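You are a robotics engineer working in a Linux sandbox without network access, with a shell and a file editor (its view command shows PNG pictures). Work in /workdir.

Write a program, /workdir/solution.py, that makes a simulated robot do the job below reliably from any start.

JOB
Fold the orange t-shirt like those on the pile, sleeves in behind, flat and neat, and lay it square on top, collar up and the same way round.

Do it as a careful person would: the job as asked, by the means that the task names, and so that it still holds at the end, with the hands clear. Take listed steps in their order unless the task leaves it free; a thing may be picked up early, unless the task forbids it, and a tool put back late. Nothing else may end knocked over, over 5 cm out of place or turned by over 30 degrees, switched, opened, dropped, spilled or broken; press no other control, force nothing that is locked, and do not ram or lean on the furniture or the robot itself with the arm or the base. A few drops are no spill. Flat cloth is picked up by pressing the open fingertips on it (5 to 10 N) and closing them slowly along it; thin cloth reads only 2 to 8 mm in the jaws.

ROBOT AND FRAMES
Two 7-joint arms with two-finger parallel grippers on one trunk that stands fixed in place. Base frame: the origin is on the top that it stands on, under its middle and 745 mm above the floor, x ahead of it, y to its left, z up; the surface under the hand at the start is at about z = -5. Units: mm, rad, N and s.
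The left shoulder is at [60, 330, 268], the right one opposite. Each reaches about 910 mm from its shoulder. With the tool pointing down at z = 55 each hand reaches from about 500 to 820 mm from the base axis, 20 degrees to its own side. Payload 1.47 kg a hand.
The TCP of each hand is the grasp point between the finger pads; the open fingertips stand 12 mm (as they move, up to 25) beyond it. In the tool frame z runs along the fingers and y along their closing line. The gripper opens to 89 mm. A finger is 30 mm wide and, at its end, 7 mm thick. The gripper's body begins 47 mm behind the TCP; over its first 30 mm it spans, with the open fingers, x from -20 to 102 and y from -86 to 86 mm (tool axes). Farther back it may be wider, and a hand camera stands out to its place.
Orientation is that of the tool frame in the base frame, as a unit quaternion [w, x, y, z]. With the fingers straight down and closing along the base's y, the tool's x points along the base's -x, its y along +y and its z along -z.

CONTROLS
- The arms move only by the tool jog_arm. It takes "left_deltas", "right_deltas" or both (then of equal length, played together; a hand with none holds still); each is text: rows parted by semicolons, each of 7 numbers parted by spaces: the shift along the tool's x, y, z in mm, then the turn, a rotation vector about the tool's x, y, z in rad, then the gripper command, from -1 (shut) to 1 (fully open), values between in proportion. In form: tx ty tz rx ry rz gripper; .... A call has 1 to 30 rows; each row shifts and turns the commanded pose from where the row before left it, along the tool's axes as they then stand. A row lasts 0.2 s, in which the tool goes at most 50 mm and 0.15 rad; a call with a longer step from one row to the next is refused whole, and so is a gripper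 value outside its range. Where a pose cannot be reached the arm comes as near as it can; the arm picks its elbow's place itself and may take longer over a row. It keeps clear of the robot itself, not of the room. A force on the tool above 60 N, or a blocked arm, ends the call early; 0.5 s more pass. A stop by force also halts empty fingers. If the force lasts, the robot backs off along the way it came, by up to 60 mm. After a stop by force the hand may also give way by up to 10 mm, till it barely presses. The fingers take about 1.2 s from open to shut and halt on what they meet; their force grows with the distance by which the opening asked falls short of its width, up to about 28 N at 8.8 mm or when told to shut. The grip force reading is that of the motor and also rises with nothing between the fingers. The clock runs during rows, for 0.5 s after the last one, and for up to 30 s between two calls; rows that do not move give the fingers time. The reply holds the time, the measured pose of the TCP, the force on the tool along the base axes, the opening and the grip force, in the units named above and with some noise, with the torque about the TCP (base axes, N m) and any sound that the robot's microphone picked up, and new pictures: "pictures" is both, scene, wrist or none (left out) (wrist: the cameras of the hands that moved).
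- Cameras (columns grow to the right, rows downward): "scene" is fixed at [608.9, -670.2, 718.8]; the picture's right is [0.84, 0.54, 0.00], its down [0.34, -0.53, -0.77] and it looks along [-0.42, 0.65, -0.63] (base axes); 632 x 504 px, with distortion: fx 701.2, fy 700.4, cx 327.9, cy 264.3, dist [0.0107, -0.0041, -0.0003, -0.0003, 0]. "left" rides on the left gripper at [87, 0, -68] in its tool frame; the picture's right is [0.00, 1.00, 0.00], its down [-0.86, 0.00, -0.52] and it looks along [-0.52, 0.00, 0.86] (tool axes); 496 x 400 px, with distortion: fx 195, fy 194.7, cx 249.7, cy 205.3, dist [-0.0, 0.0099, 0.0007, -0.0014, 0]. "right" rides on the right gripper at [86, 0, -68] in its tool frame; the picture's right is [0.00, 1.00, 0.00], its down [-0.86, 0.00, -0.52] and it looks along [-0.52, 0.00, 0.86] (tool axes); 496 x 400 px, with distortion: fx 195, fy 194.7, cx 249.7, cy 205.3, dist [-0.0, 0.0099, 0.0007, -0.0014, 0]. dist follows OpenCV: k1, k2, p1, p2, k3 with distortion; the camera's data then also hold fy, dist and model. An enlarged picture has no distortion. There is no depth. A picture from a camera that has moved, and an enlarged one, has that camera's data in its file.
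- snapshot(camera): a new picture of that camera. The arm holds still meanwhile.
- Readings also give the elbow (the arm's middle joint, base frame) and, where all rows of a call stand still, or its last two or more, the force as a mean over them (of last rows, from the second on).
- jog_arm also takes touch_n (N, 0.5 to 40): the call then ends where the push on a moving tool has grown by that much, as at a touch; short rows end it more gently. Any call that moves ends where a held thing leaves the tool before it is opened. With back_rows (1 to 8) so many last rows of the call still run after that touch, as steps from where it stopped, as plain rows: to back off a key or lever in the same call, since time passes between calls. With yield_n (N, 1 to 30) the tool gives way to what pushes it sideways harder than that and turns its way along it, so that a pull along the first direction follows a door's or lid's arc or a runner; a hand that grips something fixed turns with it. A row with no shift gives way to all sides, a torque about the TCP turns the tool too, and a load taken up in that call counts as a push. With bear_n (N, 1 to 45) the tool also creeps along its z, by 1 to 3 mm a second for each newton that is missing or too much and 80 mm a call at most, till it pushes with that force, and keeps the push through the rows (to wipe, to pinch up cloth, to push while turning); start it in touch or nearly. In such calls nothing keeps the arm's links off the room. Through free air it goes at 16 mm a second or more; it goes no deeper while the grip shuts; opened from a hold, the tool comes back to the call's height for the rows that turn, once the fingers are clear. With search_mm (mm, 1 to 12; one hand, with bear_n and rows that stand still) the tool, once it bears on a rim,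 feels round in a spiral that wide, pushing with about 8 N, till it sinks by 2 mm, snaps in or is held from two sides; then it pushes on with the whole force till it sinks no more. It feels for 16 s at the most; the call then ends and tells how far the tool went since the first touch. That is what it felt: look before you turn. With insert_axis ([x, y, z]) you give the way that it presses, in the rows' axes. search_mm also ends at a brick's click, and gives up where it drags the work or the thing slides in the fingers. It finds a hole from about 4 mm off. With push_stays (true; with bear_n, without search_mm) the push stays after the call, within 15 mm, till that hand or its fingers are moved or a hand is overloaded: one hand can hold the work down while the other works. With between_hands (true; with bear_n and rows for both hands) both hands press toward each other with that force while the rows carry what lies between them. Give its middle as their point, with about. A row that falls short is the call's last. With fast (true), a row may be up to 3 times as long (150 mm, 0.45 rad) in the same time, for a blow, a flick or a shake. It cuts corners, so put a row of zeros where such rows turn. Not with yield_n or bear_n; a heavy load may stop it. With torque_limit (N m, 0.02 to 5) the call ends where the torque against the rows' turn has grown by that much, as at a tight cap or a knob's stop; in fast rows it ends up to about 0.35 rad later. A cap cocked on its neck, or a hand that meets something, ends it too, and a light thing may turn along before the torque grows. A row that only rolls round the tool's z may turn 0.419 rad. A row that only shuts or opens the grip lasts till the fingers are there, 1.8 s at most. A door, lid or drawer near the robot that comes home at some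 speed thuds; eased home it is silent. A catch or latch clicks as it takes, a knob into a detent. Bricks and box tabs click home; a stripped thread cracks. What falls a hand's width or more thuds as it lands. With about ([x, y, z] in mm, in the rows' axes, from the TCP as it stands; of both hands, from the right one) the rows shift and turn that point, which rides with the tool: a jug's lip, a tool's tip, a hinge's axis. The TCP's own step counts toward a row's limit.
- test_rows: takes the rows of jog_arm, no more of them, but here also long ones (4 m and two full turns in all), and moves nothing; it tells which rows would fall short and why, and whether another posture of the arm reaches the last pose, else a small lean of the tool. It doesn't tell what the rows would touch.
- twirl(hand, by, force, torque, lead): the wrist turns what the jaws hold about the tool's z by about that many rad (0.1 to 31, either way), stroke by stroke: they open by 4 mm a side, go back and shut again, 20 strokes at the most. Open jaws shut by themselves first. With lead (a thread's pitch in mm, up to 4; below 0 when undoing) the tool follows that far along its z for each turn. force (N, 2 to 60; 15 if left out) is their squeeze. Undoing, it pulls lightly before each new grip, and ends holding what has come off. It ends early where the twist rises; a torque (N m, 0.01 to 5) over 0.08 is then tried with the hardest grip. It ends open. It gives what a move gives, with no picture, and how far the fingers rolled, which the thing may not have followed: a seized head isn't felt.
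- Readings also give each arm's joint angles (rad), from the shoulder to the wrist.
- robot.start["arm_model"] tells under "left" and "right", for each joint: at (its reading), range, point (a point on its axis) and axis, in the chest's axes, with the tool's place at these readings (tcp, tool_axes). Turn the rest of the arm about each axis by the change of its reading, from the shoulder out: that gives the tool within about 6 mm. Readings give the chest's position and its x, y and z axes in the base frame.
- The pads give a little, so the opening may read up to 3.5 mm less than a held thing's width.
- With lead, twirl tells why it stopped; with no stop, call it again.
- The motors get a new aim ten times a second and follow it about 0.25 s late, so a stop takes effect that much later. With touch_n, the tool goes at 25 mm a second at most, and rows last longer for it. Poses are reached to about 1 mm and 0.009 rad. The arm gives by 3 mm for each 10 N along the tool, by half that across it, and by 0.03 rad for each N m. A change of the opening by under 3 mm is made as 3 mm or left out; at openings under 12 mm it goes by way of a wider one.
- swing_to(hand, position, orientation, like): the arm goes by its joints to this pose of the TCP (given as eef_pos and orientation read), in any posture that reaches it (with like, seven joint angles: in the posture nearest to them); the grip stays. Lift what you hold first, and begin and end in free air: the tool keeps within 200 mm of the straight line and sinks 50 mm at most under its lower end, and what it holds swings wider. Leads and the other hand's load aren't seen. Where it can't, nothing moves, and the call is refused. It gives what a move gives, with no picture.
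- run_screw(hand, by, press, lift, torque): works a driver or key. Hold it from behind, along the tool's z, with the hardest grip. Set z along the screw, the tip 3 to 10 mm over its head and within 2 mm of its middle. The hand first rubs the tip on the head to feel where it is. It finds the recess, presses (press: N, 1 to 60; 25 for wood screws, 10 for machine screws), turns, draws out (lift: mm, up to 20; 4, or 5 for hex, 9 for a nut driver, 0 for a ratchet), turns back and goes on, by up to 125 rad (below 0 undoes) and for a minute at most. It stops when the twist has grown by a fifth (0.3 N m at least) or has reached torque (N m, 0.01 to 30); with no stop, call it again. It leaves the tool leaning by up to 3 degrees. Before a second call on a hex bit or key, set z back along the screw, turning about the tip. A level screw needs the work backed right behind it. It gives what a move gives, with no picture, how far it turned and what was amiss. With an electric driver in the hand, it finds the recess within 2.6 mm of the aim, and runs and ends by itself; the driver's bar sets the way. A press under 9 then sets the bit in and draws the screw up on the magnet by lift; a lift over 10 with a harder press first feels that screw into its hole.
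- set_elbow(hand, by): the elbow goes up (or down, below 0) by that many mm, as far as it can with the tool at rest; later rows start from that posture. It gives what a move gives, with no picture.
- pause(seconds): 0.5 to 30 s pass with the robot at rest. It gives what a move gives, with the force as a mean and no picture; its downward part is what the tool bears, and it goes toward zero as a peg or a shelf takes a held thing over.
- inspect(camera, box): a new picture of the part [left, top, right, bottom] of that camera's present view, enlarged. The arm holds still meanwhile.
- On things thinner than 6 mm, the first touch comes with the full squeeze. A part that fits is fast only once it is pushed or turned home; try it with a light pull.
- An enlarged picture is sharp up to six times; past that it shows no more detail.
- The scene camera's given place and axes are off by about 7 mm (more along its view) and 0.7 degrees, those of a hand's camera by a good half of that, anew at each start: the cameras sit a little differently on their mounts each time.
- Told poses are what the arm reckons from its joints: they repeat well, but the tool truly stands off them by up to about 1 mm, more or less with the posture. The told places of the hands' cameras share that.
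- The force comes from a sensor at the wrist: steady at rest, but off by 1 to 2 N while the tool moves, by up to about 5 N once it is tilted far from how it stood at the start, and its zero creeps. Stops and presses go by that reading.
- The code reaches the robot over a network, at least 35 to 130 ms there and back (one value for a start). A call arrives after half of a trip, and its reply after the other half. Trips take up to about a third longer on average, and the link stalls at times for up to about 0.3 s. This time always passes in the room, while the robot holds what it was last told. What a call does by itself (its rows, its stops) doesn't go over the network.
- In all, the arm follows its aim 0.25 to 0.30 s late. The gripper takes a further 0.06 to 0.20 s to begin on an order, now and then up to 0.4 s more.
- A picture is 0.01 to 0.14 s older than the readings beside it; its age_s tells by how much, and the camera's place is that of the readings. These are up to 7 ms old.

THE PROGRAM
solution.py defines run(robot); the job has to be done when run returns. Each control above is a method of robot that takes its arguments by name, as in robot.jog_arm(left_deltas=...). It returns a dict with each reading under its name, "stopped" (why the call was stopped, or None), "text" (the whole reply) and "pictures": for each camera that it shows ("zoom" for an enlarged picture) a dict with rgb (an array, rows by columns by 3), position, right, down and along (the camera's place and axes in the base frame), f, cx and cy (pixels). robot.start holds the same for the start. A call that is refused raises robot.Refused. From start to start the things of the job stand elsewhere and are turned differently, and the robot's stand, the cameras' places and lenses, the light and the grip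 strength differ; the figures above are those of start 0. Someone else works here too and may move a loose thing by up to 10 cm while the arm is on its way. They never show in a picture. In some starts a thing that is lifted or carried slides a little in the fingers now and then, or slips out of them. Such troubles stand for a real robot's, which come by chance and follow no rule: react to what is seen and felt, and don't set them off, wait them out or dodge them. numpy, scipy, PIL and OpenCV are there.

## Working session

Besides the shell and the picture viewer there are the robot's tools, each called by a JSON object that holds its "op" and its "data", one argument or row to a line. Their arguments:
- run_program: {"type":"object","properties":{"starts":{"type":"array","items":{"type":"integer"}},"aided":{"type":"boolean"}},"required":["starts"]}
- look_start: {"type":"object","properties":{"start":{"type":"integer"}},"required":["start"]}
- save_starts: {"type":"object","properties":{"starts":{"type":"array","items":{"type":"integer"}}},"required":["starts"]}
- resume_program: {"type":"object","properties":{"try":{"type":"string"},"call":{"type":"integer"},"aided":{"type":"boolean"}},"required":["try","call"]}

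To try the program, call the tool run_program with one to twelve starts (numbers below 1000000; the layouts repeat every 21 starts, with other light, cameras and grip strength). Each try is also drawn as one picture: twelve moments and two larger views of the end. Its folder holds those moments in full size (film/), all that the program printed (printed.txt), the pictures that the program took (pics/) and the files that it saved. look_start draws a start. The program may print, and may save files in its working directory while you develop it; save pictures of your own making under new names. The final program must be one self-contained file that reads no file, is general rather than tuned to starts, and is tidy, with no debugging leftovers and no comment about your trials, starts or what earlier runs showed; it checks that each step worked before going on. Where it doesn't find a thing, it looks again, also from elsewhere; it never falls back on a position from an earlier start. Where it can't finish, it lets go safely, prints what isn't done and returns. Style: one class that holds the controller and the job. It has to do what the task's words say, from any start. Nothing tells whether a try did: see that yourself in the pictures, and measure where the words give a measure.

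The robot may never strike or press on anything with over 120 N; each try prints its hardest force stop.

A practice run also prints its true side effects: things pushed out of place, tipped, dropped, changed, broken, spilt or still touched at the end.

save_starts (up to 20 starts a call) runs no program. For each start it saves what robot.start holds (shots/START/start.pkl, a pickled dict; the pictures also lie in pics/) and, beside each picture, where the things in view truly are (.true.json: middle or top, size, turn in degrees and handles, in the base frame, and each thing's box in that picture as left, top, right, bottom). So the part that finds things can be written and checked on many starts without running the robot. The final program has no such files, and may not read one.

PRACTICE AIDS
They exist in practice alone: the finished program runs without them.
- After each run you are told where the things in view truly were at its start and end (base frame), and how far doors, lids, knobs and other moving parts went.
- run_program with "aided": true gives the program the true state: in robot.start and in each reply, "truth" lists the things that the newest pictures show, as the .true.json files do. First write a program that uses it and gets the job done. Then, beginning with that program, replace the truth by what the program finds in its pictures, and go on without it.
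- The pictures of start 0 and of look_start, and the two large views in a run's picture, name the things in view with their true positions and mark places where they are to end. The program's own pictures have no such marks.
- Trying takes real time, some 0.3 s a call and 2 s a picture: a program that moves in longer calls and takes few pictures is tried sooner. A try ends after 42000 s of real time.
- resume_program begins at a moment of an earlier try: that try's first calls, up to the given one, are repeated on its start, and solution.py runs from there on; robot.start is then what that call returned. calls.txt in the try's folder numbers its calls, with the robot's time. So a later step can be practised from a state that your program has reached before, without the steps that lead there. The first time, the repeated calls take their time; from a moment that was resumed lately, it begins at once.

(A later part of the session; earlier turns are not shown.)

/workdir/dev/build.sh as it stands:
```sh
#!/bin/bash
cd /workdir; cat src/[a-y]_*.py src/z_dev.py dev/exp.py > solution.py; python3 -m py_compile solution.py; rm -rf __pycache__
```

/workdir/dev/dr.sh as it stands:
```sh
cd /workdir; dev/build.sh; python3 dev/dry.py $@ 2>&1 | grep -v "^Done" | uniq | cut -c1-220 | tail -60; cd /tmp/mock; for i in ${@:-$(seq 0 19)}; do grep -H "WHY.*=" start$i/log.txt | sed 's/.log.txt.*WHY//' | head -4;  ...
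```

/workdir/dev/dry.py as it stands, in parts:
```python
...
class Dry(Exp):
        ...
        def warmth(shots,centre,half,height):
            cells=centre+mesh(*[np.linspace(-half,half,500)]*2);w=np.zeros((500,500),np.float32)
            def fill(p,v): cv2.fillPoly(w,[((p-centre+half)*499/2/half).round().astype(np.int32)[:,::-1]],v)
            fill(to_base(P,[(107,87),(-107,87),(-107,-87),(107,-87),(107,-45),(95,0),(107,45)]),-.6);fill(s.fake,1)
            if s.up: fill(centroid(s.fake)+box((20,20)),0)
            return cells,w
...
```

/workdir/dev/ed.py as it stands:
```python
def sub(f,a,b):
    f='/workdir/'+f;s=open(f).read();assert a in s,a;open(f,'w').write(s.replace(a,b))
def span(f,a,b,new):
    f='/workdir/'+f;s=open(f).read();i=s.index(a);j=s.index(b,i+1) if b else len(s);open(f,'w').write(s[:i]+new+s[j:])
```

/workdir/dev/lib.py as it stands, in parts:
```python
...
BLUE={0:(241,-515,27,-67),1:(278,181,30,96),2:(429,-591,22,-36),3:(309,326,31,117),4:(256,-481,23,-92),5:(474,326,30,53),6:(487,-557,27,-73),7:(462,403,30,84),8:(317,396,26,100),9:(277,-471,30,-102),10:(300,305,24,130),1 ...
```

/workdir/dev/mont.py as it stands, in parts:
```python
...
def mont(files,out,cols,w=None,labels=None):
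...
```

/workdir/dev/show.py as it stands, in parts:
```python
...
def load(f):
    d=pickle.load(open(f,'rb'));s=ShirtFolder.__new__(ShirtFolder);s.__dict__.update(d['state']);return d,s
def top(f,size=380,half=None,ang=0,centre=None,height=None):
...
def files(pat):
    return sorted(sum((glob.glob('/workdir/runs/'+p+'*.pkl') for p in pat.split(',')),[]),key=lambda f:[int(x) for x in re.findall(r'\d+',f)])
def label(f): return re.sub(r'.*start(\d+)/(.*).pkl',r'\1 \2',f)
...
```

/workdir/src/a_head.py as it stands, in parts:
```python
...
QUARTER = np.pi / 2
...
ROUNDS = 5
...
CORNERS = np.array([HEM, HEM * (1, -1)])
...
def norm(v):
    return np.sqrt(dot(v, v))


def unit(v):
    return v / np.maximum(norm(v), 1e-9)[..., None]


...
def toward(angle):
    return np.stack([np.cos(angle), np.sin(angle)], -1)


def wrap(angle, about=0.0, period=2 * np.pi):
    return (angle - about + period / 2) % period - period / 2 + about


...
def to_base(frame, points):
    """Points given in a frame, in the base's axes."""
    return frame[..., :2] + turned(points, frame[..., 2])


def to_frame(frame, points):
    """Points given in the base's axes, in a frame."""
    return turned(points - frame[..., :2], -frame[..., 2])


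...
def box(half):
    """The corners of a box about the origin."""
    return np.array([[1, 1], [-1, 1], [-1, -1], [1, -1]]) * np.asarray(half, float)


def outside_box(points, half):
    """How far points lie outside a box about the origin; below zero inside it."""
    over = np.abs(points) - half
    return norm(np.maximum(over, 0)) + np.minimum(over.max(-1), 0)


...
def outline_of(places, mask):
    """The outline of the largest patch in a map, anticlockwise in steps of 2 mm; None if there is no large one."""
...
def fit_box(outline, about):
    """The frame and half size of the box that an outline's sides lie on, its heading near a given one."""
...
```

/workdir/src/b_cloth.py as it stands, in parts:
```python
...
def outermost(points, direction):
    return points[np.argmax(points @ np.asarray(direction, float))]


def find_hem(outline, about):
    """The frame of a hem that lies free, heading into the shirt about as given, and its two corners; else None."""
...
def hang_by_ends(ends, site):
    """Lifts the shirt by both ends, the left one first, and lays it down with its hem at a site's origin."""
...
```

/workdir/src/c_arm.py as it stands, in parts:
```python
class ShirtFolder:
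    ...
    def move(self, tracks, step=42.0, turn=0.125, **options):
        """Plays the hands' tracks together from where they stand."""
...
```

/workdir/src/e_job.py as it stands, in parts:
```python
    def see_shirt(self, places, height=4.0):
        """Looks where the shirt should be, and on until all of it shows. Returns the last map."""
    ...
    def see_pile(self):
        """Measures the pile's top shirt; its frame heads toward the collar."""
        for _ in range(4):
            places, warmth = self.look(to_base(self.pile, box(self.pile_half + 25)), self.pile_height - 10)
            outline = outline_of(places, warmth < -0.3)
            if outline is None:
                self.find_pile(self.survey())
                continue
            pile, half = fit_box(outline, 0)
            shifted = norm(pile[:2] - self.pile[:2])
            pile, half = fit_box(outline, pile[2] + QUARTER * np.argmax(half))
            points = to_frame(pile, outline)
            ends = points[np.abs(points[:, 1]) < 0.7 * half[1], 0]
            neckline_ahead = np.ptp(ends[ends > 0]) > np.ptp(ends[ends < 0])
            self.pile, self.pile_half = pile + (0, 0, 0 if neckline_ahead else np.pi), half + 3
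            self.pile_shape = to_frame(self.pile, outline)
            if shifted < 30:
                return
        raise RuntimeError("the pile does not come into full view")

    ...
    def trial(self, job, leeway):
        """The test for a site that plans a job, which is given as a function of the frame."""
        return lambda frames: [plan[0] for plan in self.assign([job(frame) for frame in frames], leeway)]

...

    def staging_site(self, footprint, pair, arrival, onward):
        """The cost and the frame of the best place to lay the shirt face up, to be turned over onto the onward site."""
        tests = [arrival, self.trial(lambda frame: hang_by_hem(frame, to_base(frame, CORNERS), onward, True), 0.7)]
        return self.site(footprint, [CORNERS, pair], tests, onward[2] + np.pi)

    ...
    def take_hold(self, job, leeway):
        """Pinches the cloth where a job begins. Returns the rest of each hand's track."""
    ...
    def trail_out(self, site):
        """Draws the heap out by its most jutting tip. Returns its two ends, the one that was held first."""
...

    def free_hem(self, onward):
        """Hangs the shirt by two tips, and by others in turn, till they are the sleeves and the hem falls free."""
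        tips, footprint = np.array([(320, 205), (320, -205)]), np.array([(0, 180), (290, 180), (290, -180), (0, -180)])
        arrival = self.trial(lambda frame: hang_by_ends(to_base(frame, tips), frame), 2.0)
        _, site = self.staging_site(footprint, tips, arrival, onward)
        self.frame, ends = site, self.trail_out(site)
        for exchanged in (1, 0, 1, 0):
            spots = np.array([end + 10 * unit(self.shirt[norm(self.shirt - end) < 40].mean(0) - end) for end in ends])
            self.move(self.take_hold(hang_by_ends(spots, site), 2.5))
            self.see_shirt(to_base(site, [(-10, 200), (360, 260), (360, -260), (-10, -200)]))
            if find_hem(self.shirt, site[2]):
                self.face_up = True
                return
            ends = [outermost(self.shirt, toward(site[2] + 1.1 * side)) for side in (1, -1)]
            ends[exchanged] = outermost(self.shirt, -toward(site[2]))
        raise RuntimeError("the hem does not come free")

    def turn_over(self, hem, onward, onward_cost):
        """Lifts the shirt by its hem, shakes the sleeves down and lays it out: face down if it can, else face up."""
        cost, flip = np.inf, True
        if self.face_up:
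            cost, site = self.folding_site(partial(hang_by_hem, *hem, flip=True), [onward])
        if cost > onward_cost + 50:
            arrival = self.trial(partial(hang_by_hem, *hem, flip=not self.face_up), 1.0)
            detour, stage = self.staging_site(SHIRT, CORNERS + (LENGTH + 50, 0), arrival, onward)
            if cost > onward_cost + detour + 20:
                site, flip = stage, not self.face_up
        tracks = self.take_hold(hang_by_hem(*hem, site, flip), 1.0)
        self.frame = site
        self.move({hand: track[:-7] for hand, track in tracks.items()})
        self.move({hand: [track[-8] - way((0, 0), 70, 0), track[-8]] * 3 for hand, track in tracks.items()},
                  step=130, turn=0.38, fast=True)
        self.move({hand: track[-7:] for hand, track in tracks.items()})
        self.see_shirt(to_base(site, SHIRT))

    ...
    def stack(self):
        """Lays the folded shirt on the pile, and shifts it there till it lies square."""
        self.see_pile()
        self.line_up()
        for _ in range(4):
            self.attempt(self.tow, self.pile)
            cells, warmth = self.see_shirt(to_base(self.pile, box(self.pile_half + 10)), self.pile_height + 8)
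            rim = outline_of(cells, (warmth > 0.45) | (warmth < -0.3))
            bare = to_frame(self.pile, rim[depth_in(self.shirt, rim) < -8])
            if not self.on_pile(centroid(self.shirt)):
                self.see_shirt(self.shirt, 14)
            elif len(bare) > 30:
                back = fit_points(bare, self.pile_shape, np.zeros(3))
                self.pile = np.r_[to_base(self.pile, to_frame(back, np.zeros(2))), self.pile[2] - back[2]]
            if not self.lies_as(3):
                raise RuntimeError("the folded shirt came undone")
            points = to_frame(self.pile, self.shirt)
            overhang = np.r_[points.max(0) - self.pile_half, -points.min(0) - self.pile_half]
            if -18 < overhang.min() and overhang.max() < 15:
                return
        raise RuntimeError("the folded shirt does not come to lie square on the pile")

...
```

```bash
cd /workdir && cat > dev/exp.py <<'E'
RESUME = {}; ROUNDS = 1
class Exp(Dev):
    def vary(s, n): pass
E
dev/build.sh; cat dev/show.py dev/lib.py dev/res.py dev/ed.py; ls runs/045_start152 runs/045_start161
```

```text
"""python3 dev/show.py 'glob' cols size : top-down views of saved looks"""
import sys;sys.path.insert(0,'/workdir/dev')
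from lib import *
import re
def load(f):
    d=pickle.load(open(f,'rb'));s=ShirtFolder.__new__(ShirtFolder);s.__dict__.update(d['state']);return d,s
def top(f,size=380,half=None,ang=0,centre=None,height=None):
    d,s=load(f);pl=d['places'];c=(pl.min(0)+pl.max(0))/2 if centre is None else centre
    half=half or np.abs(pl-c).max()+40
    ax=np.linspace(half,-half,size);P=c+turned(mesh(ax,ax),ang)
    cam=camera_of(d['pic'],s.mount[d['hand']])
    px=pixels_of(d['pic'],(at_height(P,s.table_z+(d['height'] if height is None else height))-cam[0])@cam[1].T).astype(np.float32)
    im=cv2.remap(np.ascontiguousarray(d['pic']['rgb'][...,::-1]),px,None,cv2.INTER_LINEAR)
    def topx(p): return ((half-turned(np.asarray(p,float)-c,-ang))[:,::-1]*(size-1)/2/half).round().astype(np.int32)
    cv2.line(im,(5,size-5),(5+int(100*size/2/half),size-5),(255,0,0),2)
    return im,topx,d,s
def files(pat):
    return sorted(sum((glob.glob('/workdir/runs/'+p+'*.pkl') for p in pat.split(',')),[]),key=lambda f:[int(x) for x in re.findall(r'\d+',f)])
def label(f): return re.sub(r'.*start(\d+)/(.*).pkl',r'\1 \2',f)
if __name__=='__main__':
    F=files(sys.argv[1]);size=int(sys.argv[3]);half=float(sys.argv[4]) if len(sys.argv)>4 else None
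    mont([top(f,size,half)[0] for f in F],'/workdir/dev/m.png',int(sys.argv[2]),labels=[label(f) for f in F])
import sys,glob,pickle,time,json;sys.path.insert(0,'/workdir/dev')
from mont import mont
import numpy as np,cv2
exec("".join(open(f).read() for f in sorted(glob.glob('/workdir/src/[a-y]_*.py'))))
np.set_printoptions(precision=2,suppress=True,linewidth=170)
def survey(i): return pickle.load(open(glob.glob(f'/workdir/runs/02[01]_start{i}/survey.pkl')[0],'rb'))
class R0:
    class Refused(Exception): pass
    def __init__(s,st): s.start=st
BLUE={0:(241,-515,27,-67),1:(278,181,30,96),2:(429,-591,22,-36),3:(309,326,31,117),4:(256,-481,23,-92),5:(474,326,30,53),6:(487,-557,27,-73),7:(462,403,30,84),8:(317,396,26,100),9:(277,-471,30,-102),10:(300,305,24,130),11:(349,539,29,96),12:(238,121,28,92),13:(351,439,22,99),14:(394,403,24,75),15:(443,-270,31,-24),16:(62,-570,25,-103),17:(369,-346,23,-97),18:(178,-85,22,-98),19:(286,157,27,116)}
"""python3 dev/res.py RUN start : a resumed experiment on the mock"""
import sys,os;os.environ['RUN']=sys.argv[1];sys.path.insert(0,'/workdir/dev')
from lib import *
import mock
exec(open('/workdir/solution.py').read())
n=int(sys.argv[2]);d=pickle.load(open(glob.glob(f"/workdir/runs/{RESUME[n]}*.pkl")[0],"rb"))
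os.makedirs('/tmp/mock/r',exist_ok=True);os.chdir('/tmp/mock/r')
class M(Exp):
    def see_shirt(s,places,h=4): s.shirt=along_outline(places,2)
    def see_pile(s): pass
s=M.__new__(M);s.__dict__.update(d['state']);print('call',d['n'])
m=mock.Mock(n);m.st.update({k:v for k,v in s.reading.items() if k!='pictures'});m.q={h:np.array(s.reading[h+'_joint angles']) for h in NAMES};s.robot=Tap(m)
try: s.resumed(n)
finally: print(open('log.txt').read())
def sub(f,a,b):
    f='/workdir/'+f;s=open(f).read();assert a in s,a;open(f,'w').write(s.replace(a,b))
def span(f,a,b,new):
    f='/workdir/'+f;s=open(f).read();i=s.index(a);j=s.index(b,i+1) if b else len(s);open(f,'w').write(s[:i]+new+s[j:])
runs/045_start152:
01_see_pile.pkl
02_spread.pkl
03_trail_out.pkl
04_free_hem.pkl
05_turn_over.pkl
06_fold.pkl
07_fold.pkl
08_fold.pkl
09_see_pile.pkl
10_see_pile.pkl
11_stack.pkl
12_stack.pkl
calls.txt
film
film.png
log.txt
pics
printed.txt
solution.py

runs/045_start161:
01_see_pile.pkl
02_spread.pkl
03_trail_out.pkl
04_spread.pkl
05_trail_out.pkl
06_free_hem.pkl
07_free_hem.pkl
08_turn_over.pkl
09_fold.pkl
10_fold.pkl
11_fold.pkl
12_see_pile.pkl
13_see_pile.pkl
14_stack.pkl
15_stack.pkl
16_stack.pkl
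calls.txt
film
film.png
log.txt
pics
printed.txt
solution.py
```

```bash
cd /workdir && cat dev/dry.py dev/mock.py dev/fin.py dev/rows.py
```

```text
"""dry run of the job's motions with ideal cloth"""
import sys,os;os.environ['OMP_NUM_THREADS']=os.environ['OPENBLAS_NUM_THREADS']='1';sys.path.insert(0,'/workdir/dev')
from lib import *
import mock,traceback
exec(open('/workdir/solution.py').read())
ROOMS=pickle.load(open('/workdir/runs/rooms.pkl','rb'))
exec(open('/workdir/dev/why.py').read())
class Dry(Exp):
    def reach_for(s,plan):
        if plan[0]>25: s.robot.log('WHY '+sys._getframe(2).f_code.co_name+' '+why(s,plan[2]))
        s.drawn.append((s.shirt,plan[2]))
        return super().reach_for(plan)
    def approach(s,tracks):
        try: super().approach(tracks)
        except RuntimeError as e:
            L=e.__traceback__.tb_next.tb_frame.f_locals;P=L['postures'];n=L['count']
            print(s.i,'NOWAY final',*[f.round() for f in L['final']]);d=dijkstra(L['costs'],indices=0)[:-1].reshape(n,n);print(' reach',np.isfinite(d).any(1)*1,np.isfinite(d).any(0)*1)
            for h in HANDS:
                print(' ',h,P[h][0],P[h][1],s.body(h,P[h],40)[1].round())
                r=s.swing_rooms(h,P).min(0);print('   from',r[0,:,0].round(),'to goal',r[:,1].max(-1).round())
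            raise SystemError
    def survey(s):
        super().survey()
        return [(h,r['pictures'][NAMES[h]]) for r in survey(s.i) for h in HANDS]
    def read_room(s,shots):
        for k in('edges','walls','pile','pile_half'): setattr(s,k,ROOMS[s.i][k])
        for k in('mount','white'): setattr(s,k,np.array([ROOMS[s.i][k][h] for h in NAMES]))
        s.fake=ROOMS[s.i]['heap'];s.up=False
    def move(s,tracks,**k):
        if 'touch_n' in k:
            (h,t),=tracks.items();t[0][2]=0 if t[0][2]<0 else 40;super().move(tracks);raise RuntimeError('touch')
        super().move(tracks,**k)
    def look(s,places,height=4):
        fr=sys._getframe(2);who=fr.f_code.co_name;L=fr.f_locals;P=np.r_[BLUE[s.i][:2],np.radians(BLUE[s.i][3]+90)]
        if who=='trail_out': s.fake=to_base(s.lastsite,[(0,0),(60,-30),(300,-40),(470,0),(300,50),(60,90),(60,30)])
        elif who=='free_hem': s.fake=to_base(L['site'],[(0,159),(0,-159),(240,-160),(290,-230),(290,230),(240,160)]);s.up=True
        elif who=='turn_over': s.fake=to_base(L['site'],SHIRT[::-1]);s.up=s.up!=L['flip']
        elif who=='fold': s.fake=places;s.up=L['folds']==2
        elif who=='line_up': s.fake=to_base(L['stage'],box((109,90)))
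        elif who=='stack' and sys._getframe(1).f_code.co_name=='see_shirt': s.fake=to_base(P,box((109,90)))
        def warmth(shots,centre,half,height):
            cells=centre+mesh(*[np.linspace(-half,half,500)]*2);w=np.zeros((500,500),np.float32)
            def fill(p,v): cv2.fillPoly(w,[((p-centre+half)*499/2/half).round().astype(np.int32)[:,::-1]],v)
            fill(to_base(P,[(107,87),(-107,87),(-107,-87),(107,-87),(107,-45),(95,0),(107,45)]),-.6);fill(s.fake,1)
            if s.up: fill(centroid(s.fake)+box((20,20)),0)
            return cells,w
        s.warmth=warmth;out=ShirtFolder.look(s,places,height);del s.warmth;return out
def one(n):
    os.makedirs(f'/tmp/mock/start{n}',exist_ok=True);os.chdir(f'/tmp/mock/start{n}')
    m=mock.Mock(n);m.nw=8;s=Dry(Tap(m));s.i=n%21;s.vary(n);s.drawn=[];t0=time.time()
    try: s.do_job()
    except SystemError: pass
    P=np.array(m.path);B=[s.body(h,P[:,1+7*h:8+7*h],P[:,15+h]) for h in HANDS];r=np.array([B[0][1],B[1][1],room_between(B[0][0],B[1][0])])
    print(n,'t',m.st['t'],'calls',m.n,'cpu',round(time.time()-t0),'rooms',*[l.split('room=')[1].split()[0]+'/'+l.split('cost=')[1].split()[0] for l in open('log.txt') if 'HOLD' in l],'sites',*[l.split('cost=')[1].split()[0] for l in open('log.txt') if 'SITE' in l],'least',r.min(1).round(),P[r.argmin(1),0],flush=True)
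    im=np.full((280,400,3),255,np.uint8)
    def px(p): p=np.asarray(p);return np.c_[(800-p[:,1])/4,(880-p[:,0])/4].astype(np.int32)
    P=mesh(880-4*np.arange(280.),800-4*np.arange(400.));im[np.minimum(s.on_table(P),s.to_things(P))<0]=190
    im[(s.walls[:,2]-P@s.walls[:,:2].T).min(-1)<0]=(90,140,90)
    def draw(p,c,closed=True): cv2.polylines(im,[px(p)],closed,c,1,cv2.LINE_AA)
    draw(to_base(s.pile,[(0,0),(110,0)]),(255,0,0))
    for k,(o,t) in enumerate(s.drawn):
        if k<3 or k in(len(s.drawn)-1,len(s.drawn)-4): draw(o,[(0,0,0),(200,200,0),(200,0,200),(0,120,255)][min(k,3)])
    for h,t in (t if s.drawn else {}).items():
        draw(t,(0,160,0),False)
        for w in t[14:26]: draw(w[:2]+80*unit(w[4:6])+np.outer((110,-110),toward(w[3])),(100,200,100))
    return im
if __name__=='__main__':
    import multiprocessing as mp
    L=list(map(int,sys.argv[1:])) or range(20)
    mont(mp.Pool(2).map(one,L,1),'/workdir/dev/m.png',5,labels=list(map(str,L)))
"""dry run: kinematic stand-in that returns canned pictures"""
import sys,os,pickle,json,copy,runpy,numpy as np
from scipy.spatial.transform import Rotation as Rot
sys.path.insert(0,'/workdir/dev')
import base
class Mock:
    class Refused(Exception): pass
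    def __init__(s,n):
        s.start=pickle.load(open(f'/workdir/shots/{n%21}/start.pkl','rb'))
        s.start['truth']=json.load(open(f'/workdir/shots/{n%21}/pics/000_scene.true.json'))['things']
        s.st=copy.deepcopy(s.start)
        base.truth(s.st)['own_corners']=[[470,100,0],[400,140,0],[400,-100,290],[400,-200,0]] if n<21 else [[470,100,0],[400,140,0],[420,160,0],[400,-200,0]]
        s.k={h:base.Kin(s.start['arm_model'][h],np.array(s.start['chest position'])) for h in base.HANDS};s.q={h:np.array(s.start[h+'_joint angles']) for h in base.HANDS};s.n=0;s.path=[]
    def check(s,poses):
        for h,(p,R) in poses.items():
            s.q[h],e=s.k[h].ik(p,R,s.q[h],1.0);s.st[h+'_joint angles']=list(s.q[h])
            if e>0.01 and s.warn!=(s.n,h): s.warn=(s.n,h);print('call',s.n,h,'unreachable',p.round(),s.q[h].round(2))
        s.path.append([s.n,*s.q['left'],*s.q['right'],s.st['left_opening'],s.st['right_opening']])
    warn=None
    def R(s,h): q=s.st[h+'_orientation'];return Rot.from_quat([*q[1:],q[0]]).as_matrix()
    def set(s,h,p,R):
        q=Rot.from_matrix(R).as_quat();s.st[h+'_orientation']=[q[3],*q[:3]];s.st[h+'_eef_pos']=list(map(float,p))
        pic=s.st['pictures'][h];pic['position']=p+R@[87,0,-68];pic['right']=R[:,1];pic['down']=R@[-.857,0,-.515];pic['along']=R@[-.515,0,.857]
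    def out(s): return copy.deepcopy(s.st)
    def fake(s,own,neck): t=base.truth(s.st);t['own_corners']=own;t['neck']=neck
    def jog_arm(s,**k):
        s.n+=1;tr={}
        for h in('left','right'):
            if h+'_deltas' in k:
                p,R=np.array(s.st[h+'_eef_pos']),s.R(h);rows=k[h+'_deltas'].split(';');assert len(rows)<=30
                for r in rows:
                    v=np.array(r.split(),float);m=3 if k.get('fast') else 1
                    assert np.linalg.norm(v[:3])<=50*m and abs(v[6])<=1,v
                    assert np.linalg.norm(v[3:6])<=.15*m or (np.abs(v[[0,1,2,3,4]]).max()==0 and abs(v[5])<.419),v
                    p=p+R@v[:3];R=R@Rot.from_rotvec(v[3:6]).as_matrix();tr.setdefault(h,[]).append((p,R))
                s.set(h,p,R);s.st[h+'_opening']=max(4.5,(v[6]+1)*44.5)
        for i in range(len(rows)): s.check({h:t[i] for h,t in tr.items()})
        s.st['t']=round(s.st['t']+.5+.2*len(rows),1);return s.out()
    def swing_to(s,hand,position,orientation,like=None):
        s.n+=1
        for q in np.linspace(s.q[hand],like,20): s.q[hand]=q;s.check({})
        s.check({hand:(np.array(position),Rot.from_quat([*orientation[1:],orientation[0]]).as_matrix())});s.st['t']=round(s.st['t']+2,1)
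        s.set(hand,np.array(position),Rot.from_quat([*orientation[1:],orientation[0]]).as_matrix());return s.out()
    def snapshot(s,camera): return s.out()
    def pause(s,seconds): return s.out()
    def inspect(s,camera,box): o=s.out();o['pictures']['zoom']=o['pictures'][camera];return o
if __name__=='__main__':
    for n in sys.argv[1:]:
        os.makedirs(f'/tmp/mock/start{n}',exist_ok=True);os.chdir(f'/tmp/mock/start{n}')
        m=Mock(int(n));runpy.run_path('/workdir/solution.py')['run'](m);print(n,'ok',m.st['t'])
"""final views in the pile's measured frame"""
import sys;sys.path.insert(0,'/workdir/dev')
from show import *
def fin(f,size=400):
    d,s=load(f);fr=s.pile
    im,px,d,s=top(f,size,170,fr[2],fr[:2],55)
    cv2.polylines(im,[px(to_base(fr,box(s.pile_half)))],True,(255,255,255),1)
    for t in d['truth'] or []:
        if t['name'].startswith('orange'):
            cv2.putText(im,f"th {t['top_z']-s.table_z-42:.0f} mid {t['centre'][2]-s.table_z-42:.0f}",(130,size-8),0,.5,(0,0,0),1)
            for p in px(np.array(t['corners'])[:,:2]): cv2.circle(im,tuple(map(int,p)),3,(0,255,255),-1)
    return im
if __name__=='__main__':
    F=files(sys.argv[1]);mont([fin(f) for f in F]+[cv2.resize(cv2.imread(g),(400,320)) for g in sys.argv[2:]],'/workdir/dev/m.png',5,labels=[f.split('/')[-2][:4]+label(f) for f in F]+[g[5:] for g in sys.argv[2:]])
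"""python3 dev/rows.py RUN size half names [starts]: one row per start"""
import sys;sys.path.insert(0,'/workdir/dev')
from show import *
run,size,half,names=sys.argv[1],int(sys.argv[2]),float(sys.argv[3]) or None,sys.argv[4].split(',')
R=[]
for n in sys.argv[5:] or sorted((d.split('start')[-1] for d in glob.glob(f'/workdir/runs/{run}_start*')),key=int):
    F=files(','.join(f'{run}_start{n}/*{x}' for x in names))
    if F: R.append(F)
w=max(map(len,R));ims=[];L=[]
for F in R:
    ims+=[top(f,size,half)[0] for f in F]+[np.zeros((size,size,3),np.uint8)]*(w-len(F));L+=[label(f) for f in F]+['']*(w-len(F))
mont(ims,'/workdir/dev/m.png',w*max(1,2000//(w*size)),labels=L)
```

```bash
cd /workdir && cat > dev/pileseq.py <<'E'
"""the pile in every look of a try, in its first measured frame"""
import sys;sys.path.insert(0,'/workdir/dev')
from show import *
ims=[];L=[]
for pat in sys.argv[1].split(','):
    F=files(pat+'/');_,s1=load(F[1]);fr=s1.pile
    for f in F[int(sys.argv[2]):int(sys.argv[3])]:
        im,px,d,s=top(f,330,330,0,fr[:2],35)
        cv2.polylines(im,[px(to_base(fr,box(s1.pile_half)))],True,(255,255,255),1);ims.append(im);L.append(label(f))
mont(ims,'/workdir/dev/m.png',int(sys.argv[4]),labels=L)
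E
python3 dev/pileseq.py 045_start152,045_start161 -9 -3 6
```

```text
(no output)
```

View /workdir/dev/m.png

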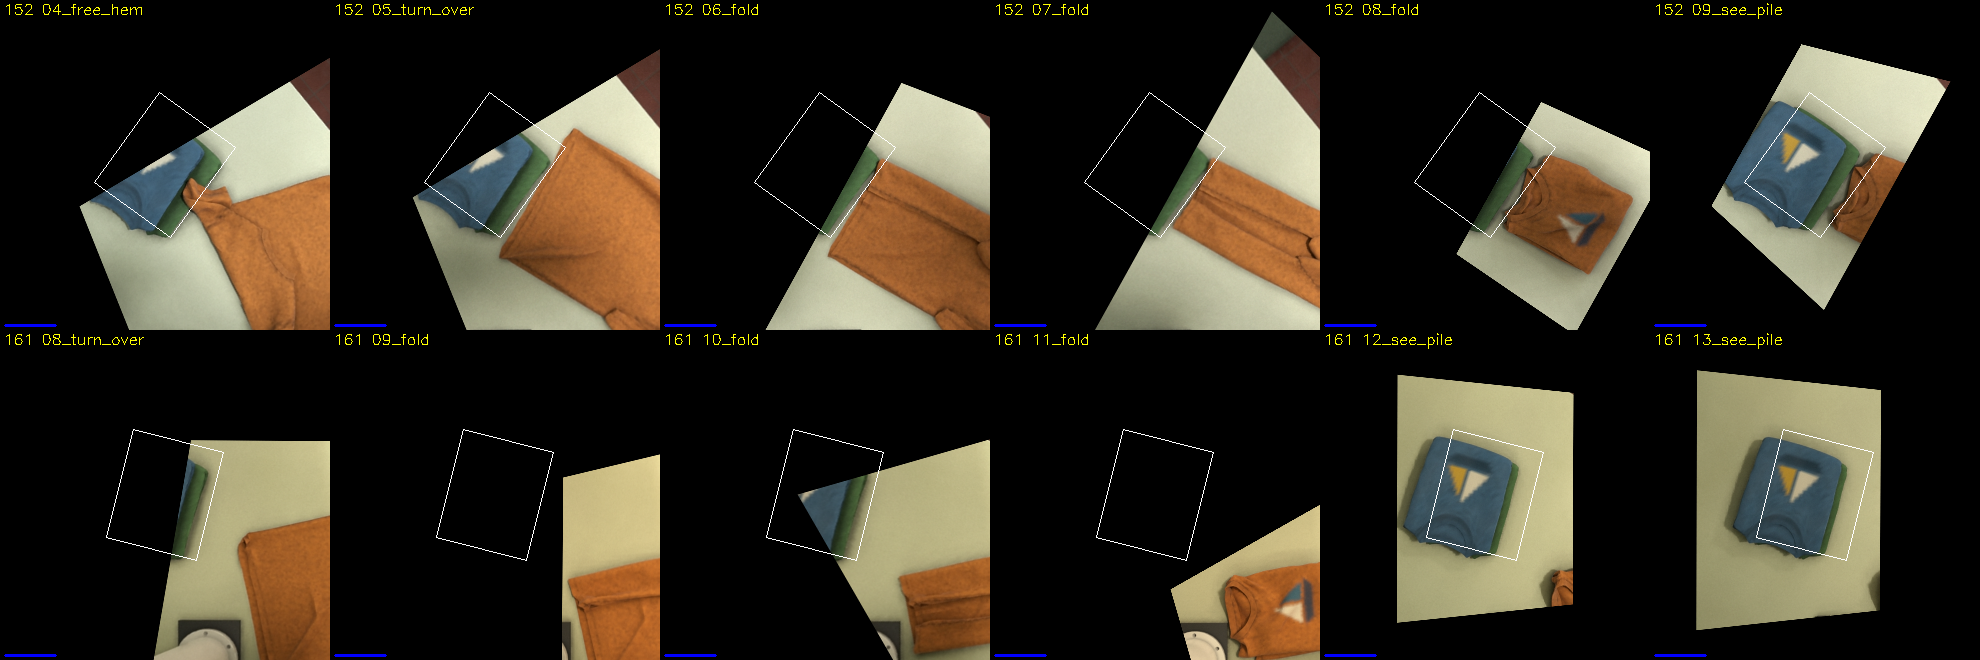

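```bash
cd /workdir && python3 dev/pileseq.py 045_start152,045_start161 0 7 7; grep -E "LOOK|HOLD|SITE|TROUBLE|TIGHT" runs/045_start152/log.txt | cut -c1-170 | head -16;  grep -E "LOOK|HOLD|SITE|TROUBLE|TIGHT" runs/045_start161/log.txt | cut -c1-170 | head -24
```

```text
#2 [6s t=5.0] TIGHT [ 73. -12. 370.]
#3 [9s t=8.0] TIGHT [ 75. -17. 407.]
#4 [11s t=11.0] TIGHT [ 75. -19. 465.]
#5 [18s t=15.3] TIGHT [ 47. -19. 465.]
#6 [21s t=17.5] TIGHT [ 71. -19. 329.]
#7 [22s t=18.5] TIGHT [ 72. -19. 352.]
#8 [26s t=23.3] TIGHT [ 76. -19. 380.]
#9 [27s t=24.6] TIGHT [ 71. -19. 329.]
#10 [33s t=28.7] TIGHT [ 70. -19. 510.]
#11 [34s t=30.4] TIGHT [ 70. -19. 509.]
#12 [38s t=34.8] TIGHT [ 71. -19. 508.]
#13 [39s t=35.9] TIGHT [ 70. -19. 510.]
#14 [42s t=38.5] TIGHT [ 72. -19. 476.]
#15 [43s t=40.7] TIGHT [ 72. -19. 465.]
#16 [44s t=None] LOOK 01_see_pile z=-1.5 own=[[163, 69, 0], [165, 3, 0], [167, -39, 4], [153, 151, 0]] neck=[121, -46, 0] open=0.24 top=72.0
#16 [144s t=None] SITE folding_site cost=199 [424.5  242.66   4.14] 100s
#16 [51s t=None] LOOK 01_see_pile z=-8.1 own=[[145, 81, -6], [190, 32, -6], [219, 1, -2], [83, 135, -7]] neck=[189, -34, -6] open=0.24 top=66.0
#16 [166s t=None] SITE folding_site cost=279 [199.05 235.42   4.88] 115s
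#18 [182s t=None] LOOK 02_spread z=-8.1 own=[[145, 81, -6], [190, 32, -6], [219, 1, -2], [83, 135, -7]] neck=[189, -34, -6] open=0.24 top=66.0
#18 [277s t=None] SITE staging_site cost=60 [291.85 -63.37   1.9 ] 94s
#18 [313s t=None] SITE trail_out cost=23 [536.54 192.21   3.38] 36s
#18 [313s t=None] HOLD room=20 cost=1 1:[60.0, 148.0] yaw=-0.6 tilt=0.00,0.00 j3=0.0
#29 [698s t=None] LOOK 03_trail_out z=-8.1 own=[[280, 117, -6], [470, 254, -6], [483, 224, 2], [112, 90, -6]] neck=[325, 136, 18] open=0.35 top=35.0
#29 [698s t=None] HOLD room=7 cost=14 0:[84.0, 90.0] yaw=0.3 tilt=0.10,0.10 j3=0.0 1:[475.0, 230.0] yaw=3.5 tilt=0.02,0.02 j3=0.0
#35 [1027s t=141.4] TROUBLE free_hem: a move fell short
#42 [1200s t=None] LOOK 04_spread z=-8.1 own=[[125, 56, -6], [415, 117, -6], [492, 226, -1], [113, 85, 7]] neck=[325, 133, 13] open=0.35 top=34.0
#42 [1223s t=None] SITE staging_site cost=63 [297.56 -39.6    1.87] 23s
#42 [1233s t=None] SITE trail_out cost=20 [547.68 200.3    3.42] 9s
#42 [1233s t=None] HOLD room=18 cost=2 1:[87.0, 85.0] yaw=0.3 tilt=0.00,0.00 j3=0.0
#52 [1497s t=None] LOOK 05_trail_out z=-8.1 own=[[328, 251, -1], [463, 109, -6], [430, 226, -4], [121, 107, 17]] neck=[291, 193, 8] open=0.33 top=42.0
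#52 [1497s t=None] HOLD room=11 cost=11 0:[105.0, 93.0] yaw=0.1 tilt=0.03,0.03 j3=-1.3 1:[476.0, 122.0] yaw=3.2 tilt=0.06,0.06 j3=-0.6
#63 [1763s t=None] LOOK 06_free_hem z=-8.1 own=[[310, 164, -6], [371, 280, 3], [371, -22, 2], [49, 225, 10]] neck=[146, 36, -6] open=0.57 top=34.0
#63 [1763s t=None] HOLD room=9 cost=12 0:[31.0, 213.0] yaw=-0.6 tilt=0.08,0.08 j3=-0.6 1:[371.0, -13.0] yaw=-0.7 tilt=0.04,0.04 j3=0.1
#74 [2100s t=None] LOOK 07_free_hem z=-8.1 own=[[69, -59, -6], [385, -21, -4], [406, 314, 2], [40, 188, -2]] neck=[225, 130, -2] open=0.64 top=36.0
#74 [2125s t=None] SITE folding_site cost=241 [163.71 237.76   4.92] 25s
#74 [2126s t=None] HOLD room=5 cost=21 0:[87.0, -56.0] yaw=0.0 tilt=0.06,0.34 j3=-0.1 1:[368.0, -21.0] yaw=0.2 tilt=0.00,0.50 j3=-0.6
#86 [2381s t=None] LOOK 08_turn_over z=-8.1 own=[[18, 198, 2], [315, 255, 6], [472, -44, -8], [96, -121, 14]] neck=[250, -181, 0] open=0.96 top=20.0
#86 [2381s t=None] HOLD room=19 cost=15 0:[311.0, 245.0] yaw=-1.5 tilt=0.07,0.58 j3=-1.3 1:[454.0, -20.0] yaw=1.6 tilt=0.10,0.43 j3=0.0
#96 [2554s t=None] LOOK 09_fold z=-8.1 own=[[13, 202, 3], [171, 231, 17], [158, -90, 21], [92, -117, 15]] neck=[248, -175, -5] open=0.69 top=30.0
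#96 [2554s t=None] HOLD room=12 cost=24 0:[19.0, 194.0] yaw=-1.3 tilt=0.01,0.50 j3=-0.8 1:[53.0, -140.0] yaw=-1.3 tilt=0.06,0.60 j3=0.7
```

View /workdir/dev/m.png

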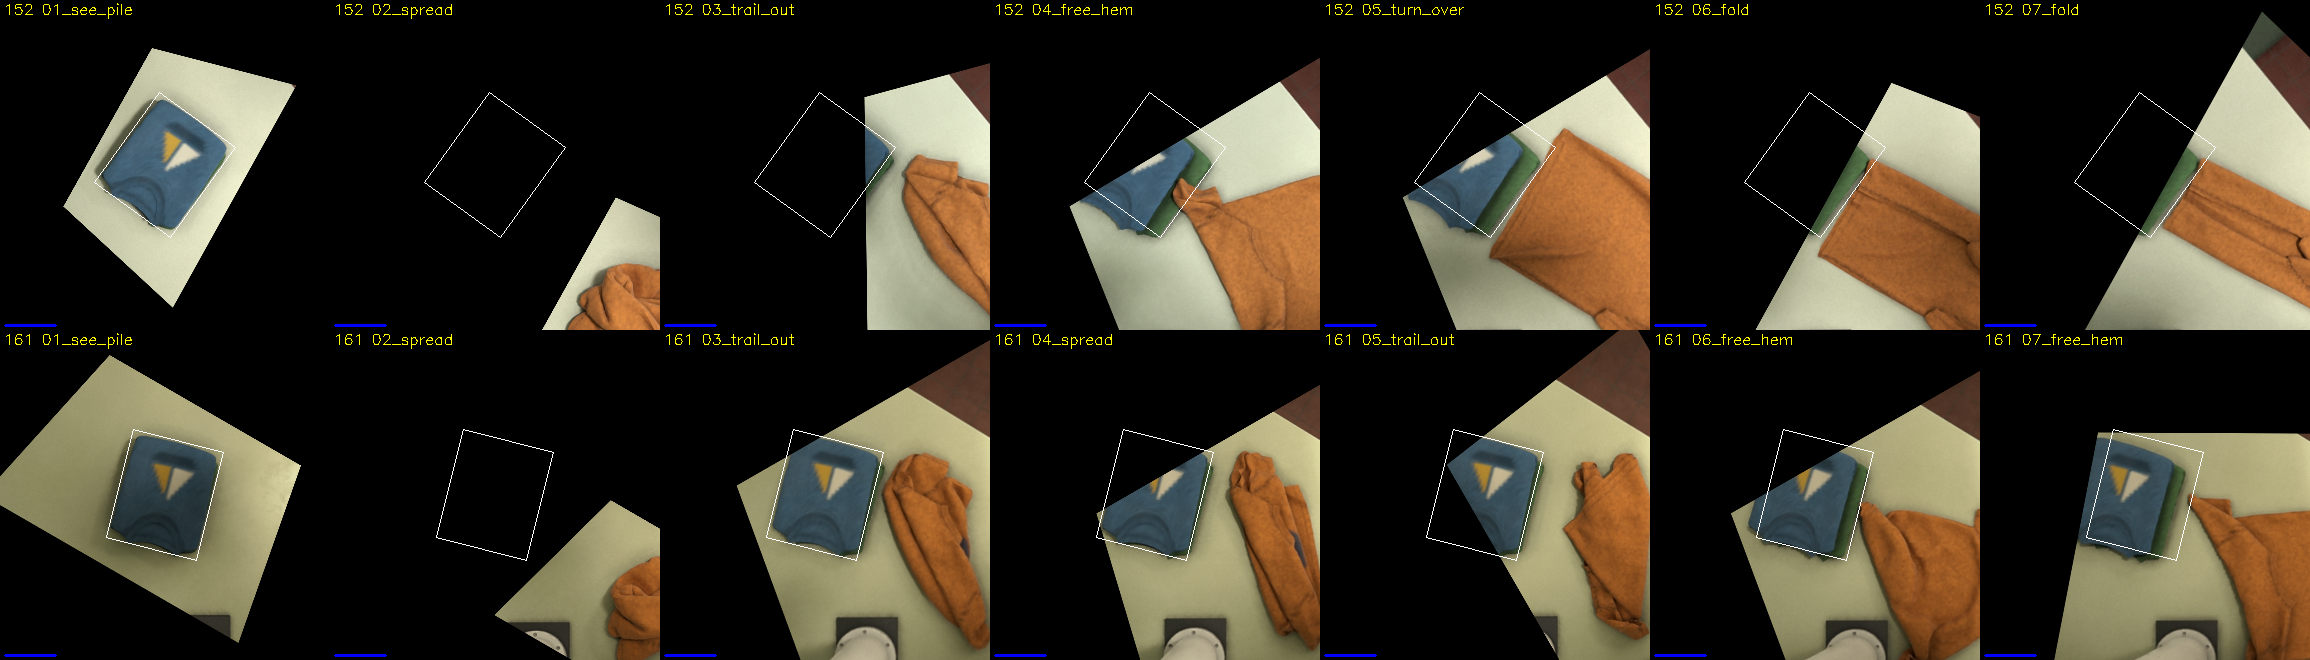

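```bash
cd /workdir && cat > /tmp/pp.py <<'E'
import sys;sys.path.insert(0,'/workdir/dev')
from show import *
for f in files('03[5-9]*/*see_pile,04*/*see_pile'):
    d,s=load(f)
    if isinstance(s.mount,dict): continue
    pl=d['places'];c=(pl.min(0)+pl.max(0))/2
    places,w=s.warmth([(d['hand'],d['pic'])],c,260,d['height'])
    o=outline_of(places,w<-0.3)
    pile,half=fit_box(o,0);pile,half=fit_box(o,pile[2]+QUARTER*np.argmax(half))
    n=int(label(f).split()[0]);true=np.radians(BLUE[n%21][3]+90)
    if abs(wrap(pile[2]-true))>1.6: pile[2]+=np.pi
    p=to_frame(pile,o);ends=p[np.abs(p[:,1])<.7*half[1],0]
    cells=to_frame(pile,places);pr=cells[(outside_box(cells,half)<-20)&(w>-0.15)]
    print(f[14:17],label(f),half.round(),round(np.ptp(ends[ends>0])),round(np.ptp(ends[ends<0])),len(pr),pr.mean(0).round())
E
python3 /tmp/pp.py 2>&1 | tail -70
```

```text
045 147 01_see_pile [107.  89.] 11 4 3135 [-35.   3.]
045 147 09_see_pile [107.  89.] 11 4 3201 [-35.   3.]
045 148 01_see_pile [108.  90.] 11 4 2526 [-36.   2.]
045 150 01_see_pile [107.  89.] 11 4 2706 [-36.   3.]
045 150 11_see_pile [107.  89.] 11 4 2714 [-36.   2.]
045 151 01_see_pile [108.  90.] 11 4 2766 [-36.   3.]
045 151 09_see_pile [108.  90.] 12 4 2635 [-37.   2.]
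045 152 01_see_pile [109.  91.] 12 4 2532 [-37.   2.]
045 152 09_see_pile [110.  90.] 12 5 2539 [-35.   2.]
045 152 10_see_pile [109.  92.] 11 4 2542 [-36.   2.]
045 153 01_see_pile [108.  90.] 12 4 2575 [-36.   2.]
045 153 09_see_pile [108.  90.] 13 4 2570 [-36.   2.]
045 154 01_see_pile [107.  89.] 11 4 2877 [-35.   3.]
045 156 01_see_pile [107.  89.] 11 4 3211 [-36.   3.]
045 156 09_see_pile [107.  89.] 11 4 3217 [-36.   3.]
045 157 01_see_pile [108.  90.] 12 4 2475 [-36.   2.]
045 157 09_see_pile [108.  90.] 12 4 2479 [-36.   2.]
045 159 01_see_pile [108.  89.] 11 4 2794 [-36.   2.]
045 159 14_see_pile [114.  90.] 12 31 2822 [-24.   4.]
045 159 15_see_pile [114.  89.] 14 29 2769 [-25.   4.]
045 161 01_see_pile [108.  90.] 11 3 2446 [-36.   2.]
045 161 12_see_pile [108.  90.] 10 4 2317 [-36.   1.]
045 161 13_see_pile [108.  90.] 10 4 2316 [-37.   1.]
045 165 01_see_pile [108.  90.] 13 5 2635 [-36.   3.]
045 165 09_see_pile [108.  90.] 12 5 2734 [-35.   2.]
046 157 10_see_pile [108.  90.] 12 3 2471 [-36.   2.]
047 157 10_see_pile [108.  90.] 12 4 2482 [-36.   2.]
048 157 10_see_pile [108.  90.] 12 4 2484 [-36.   2.]
049 157 10_see_pile [108.  90.] 12 4 2482 [-36.   2.]
```

```bash
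cd /workdir && cat > /tmp/e1.py <<'E'
import sys;sys.path.insert(0,'/workdir/dev')
from ed import *
sub('src/e_job.py','''            points = to_frame(pile, outline)
            ends = points[np.abs(points[:, 1]) < 0.7 * half[1], 0]
            neckline_ahead = np.ptp(ends[ends > 0]) > np.ptp(ends[ends < 0])
            self.pile, self.pile_half = pile + (0, 0, 0 if neckline_ahead else np.pi), half + 3
''','''            points, cells = to_frame(pile, outline), to_frame(pile, places)
            ends = points[np.abs(points[:, 1]) < 0.7 * half[1], 0]
            emblem = cells[(outside_box(cells, half) < -20) & (warmth > -0.15), 0]
            collar_ahead = np.ptp(ends[ends > 0]) - np.ptp(ends[ends < 0]) > np.mean([0, *emblem])
            self.pile, self.pile_half = pile + (0, 0, 0 if collar_ahead else np.pi), half + 3
''')
sub('src/e_job.py','''"""Measures the pile's top shirt; its frame heads toward the collar."""''','''"""Measures the pile's top shirt. Its frame heads toward the collar: the curved end, away from the emblem."""''')
sub('src/e_job.py','''    def staging_site(self, footprint, pair, arrival, onward):''','''    def staging_site(self, footprint, pair, arrival, onward, known=()):''')
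sub('src/e_job.py','''        return self.site(footprint, [CORNERS, pair], tests, onward[2] + np.pi)''','''        return self.site(footprint, [CORNERS, pair], tests, onward[2] + np.pi, known)''')
span('src/e_job.py','''    def free_hem(self, onward):''','''    def turn_over(''','''    def free_hem(self, onward):
        """Hangs the shirt by two tips, and by others in turn, till they are the sleeves and the hem falls free."""
        tips, footprint = np.array([(320, 225), (320, -225)]), np.array([(0, 180), (300, 200), (300, -200), (0, -180)])
        arrival = self.trial(lambda frame: hang_by_ends(to_base(frame, tips), frame), 2.0)
        _, site = self.staging_site(footprint, tips, arrival, onward)
        self.frame, ends = site, self.trail_out(site)
        for exchanged in (1, 0, 1, 0):
            spots = np.array([end + 10 * unit(self.shirt[norm(self.shirt - end) < 40].mean(0) - end) for end in ends])
            arrival = self.trial(partial(hang_by_ends, spots), 2.5)
            if arrival([site])[0] > 20:
                self.frame = site = self.staging_site(footprint, tips, arrival, onward, [site])[1]
            self.move(self.take_hold(hang_by_ends(spots, site), 2.5))
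            self.see_shirt(to_base(site, [(-10, 200), (360, 260), (360, -260), (-10, -200)]))
            if find_hem(self.shirt, site[2]):
                self.face_up = True
                return
            ends = [outermost(self.shirt, toward(site[2] + 1.1 * side)) for side in (1, -1)]
            ends[exchanged] = outermost(self.shirt, -toward(site[2]))
        raise RuntimeError("the hem does not come free")

''')
sub('src/e_job.py','''            overhang = np.r_[points.max(0) - self.pile_half, -points.min(0) - self.pile_half]
''','''            overhang = np.r_[points.max(0) - self.pile_shape.max(0), self.pile_shape.min(0) - points.min(0)]
''')
E
python3 /tmp/e1.py; time dev/dr.sh 1 5 10 14 4 9
```

```text
5 t 172.3 calls 87 cpu 93 rooms 24/0 25/12 -1/47 21/7 13/14 2/44 22/75 sites 384 179 50 56 352 least [ 0. -1.  8.] [18. 47. 22.]
1 t 199.8 calls 101 cpu 158 rooms 22/1 25/3 10/21 22/7 18/5 13/21 35/32 12/42 sites 285 43 8 310 79 least [ 6. 19. 16.] [17. 99. 80.]
14 t 177.1 calls 90 cpu 90 rooms 20/2 7/16 -3/88 16/8 9/30 4/28 22/79 sites 442 160 28 127 370 least [ 2. -1. 13.] [ 1. 48. 24.]
10 t 195.0 calls 95 cpu 160 rooms 28/0 35/0 10/17 28/0 21/5 15/13 11/55 2/59 sites 269 32 3 265 115 least [13. 20. 18.] [92. 18. 23.]
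4 t 169.4 calls 86 cpu 94 rooms 30/0 32/0 20/2 28/9 18/2 16/8 22/68 sites 110 7 2 94 least [32. 17. 16.] [48. 61. 72.]
9 t 170.2 calls 87 cpu 96 rooms 31/0 35/0 19/2 18/13 16/4 16/7 22/64 sites 107 8 1 100 least [23. 17. 16.] [50. 62. 73.]
start1 logged R:lim7@2/43=11
start5 turn_over R:pile1@41/46=-1 R:bracket8@2/46=9 L:lock0@20/46=11 L:edge0@1/46=13
start5 fold_once R:pile1@17/22=2 R:bracket8@3/22=8 L:pile1@18/22=11 arms8-6@5/22=17
start10 logged L:lock0@24/42=8 L:lim7@39/42=10
start10 logged L:lim3@43/45=2 L:wall18@44/45=6 L:lean0@29/45=20
start14 turn_over L:edge0@1/46=-3 R:pile1@41/46=-1 R:lim3@2/46=0 arms11-16@45/46=13
start14 fold_once R:bracket8@2/21=9 R:mast12@2/21=11 L:lim3@2/21=13 L:pile0@3/21=14
start14 fold_once L:wall20@12/22=4 L:pile1@18/22=5 L:bracket8@2/22=6 L:lim3@9/22=13
real	5m50.327s
user	10m11.229s
sys	1m6.796s
```

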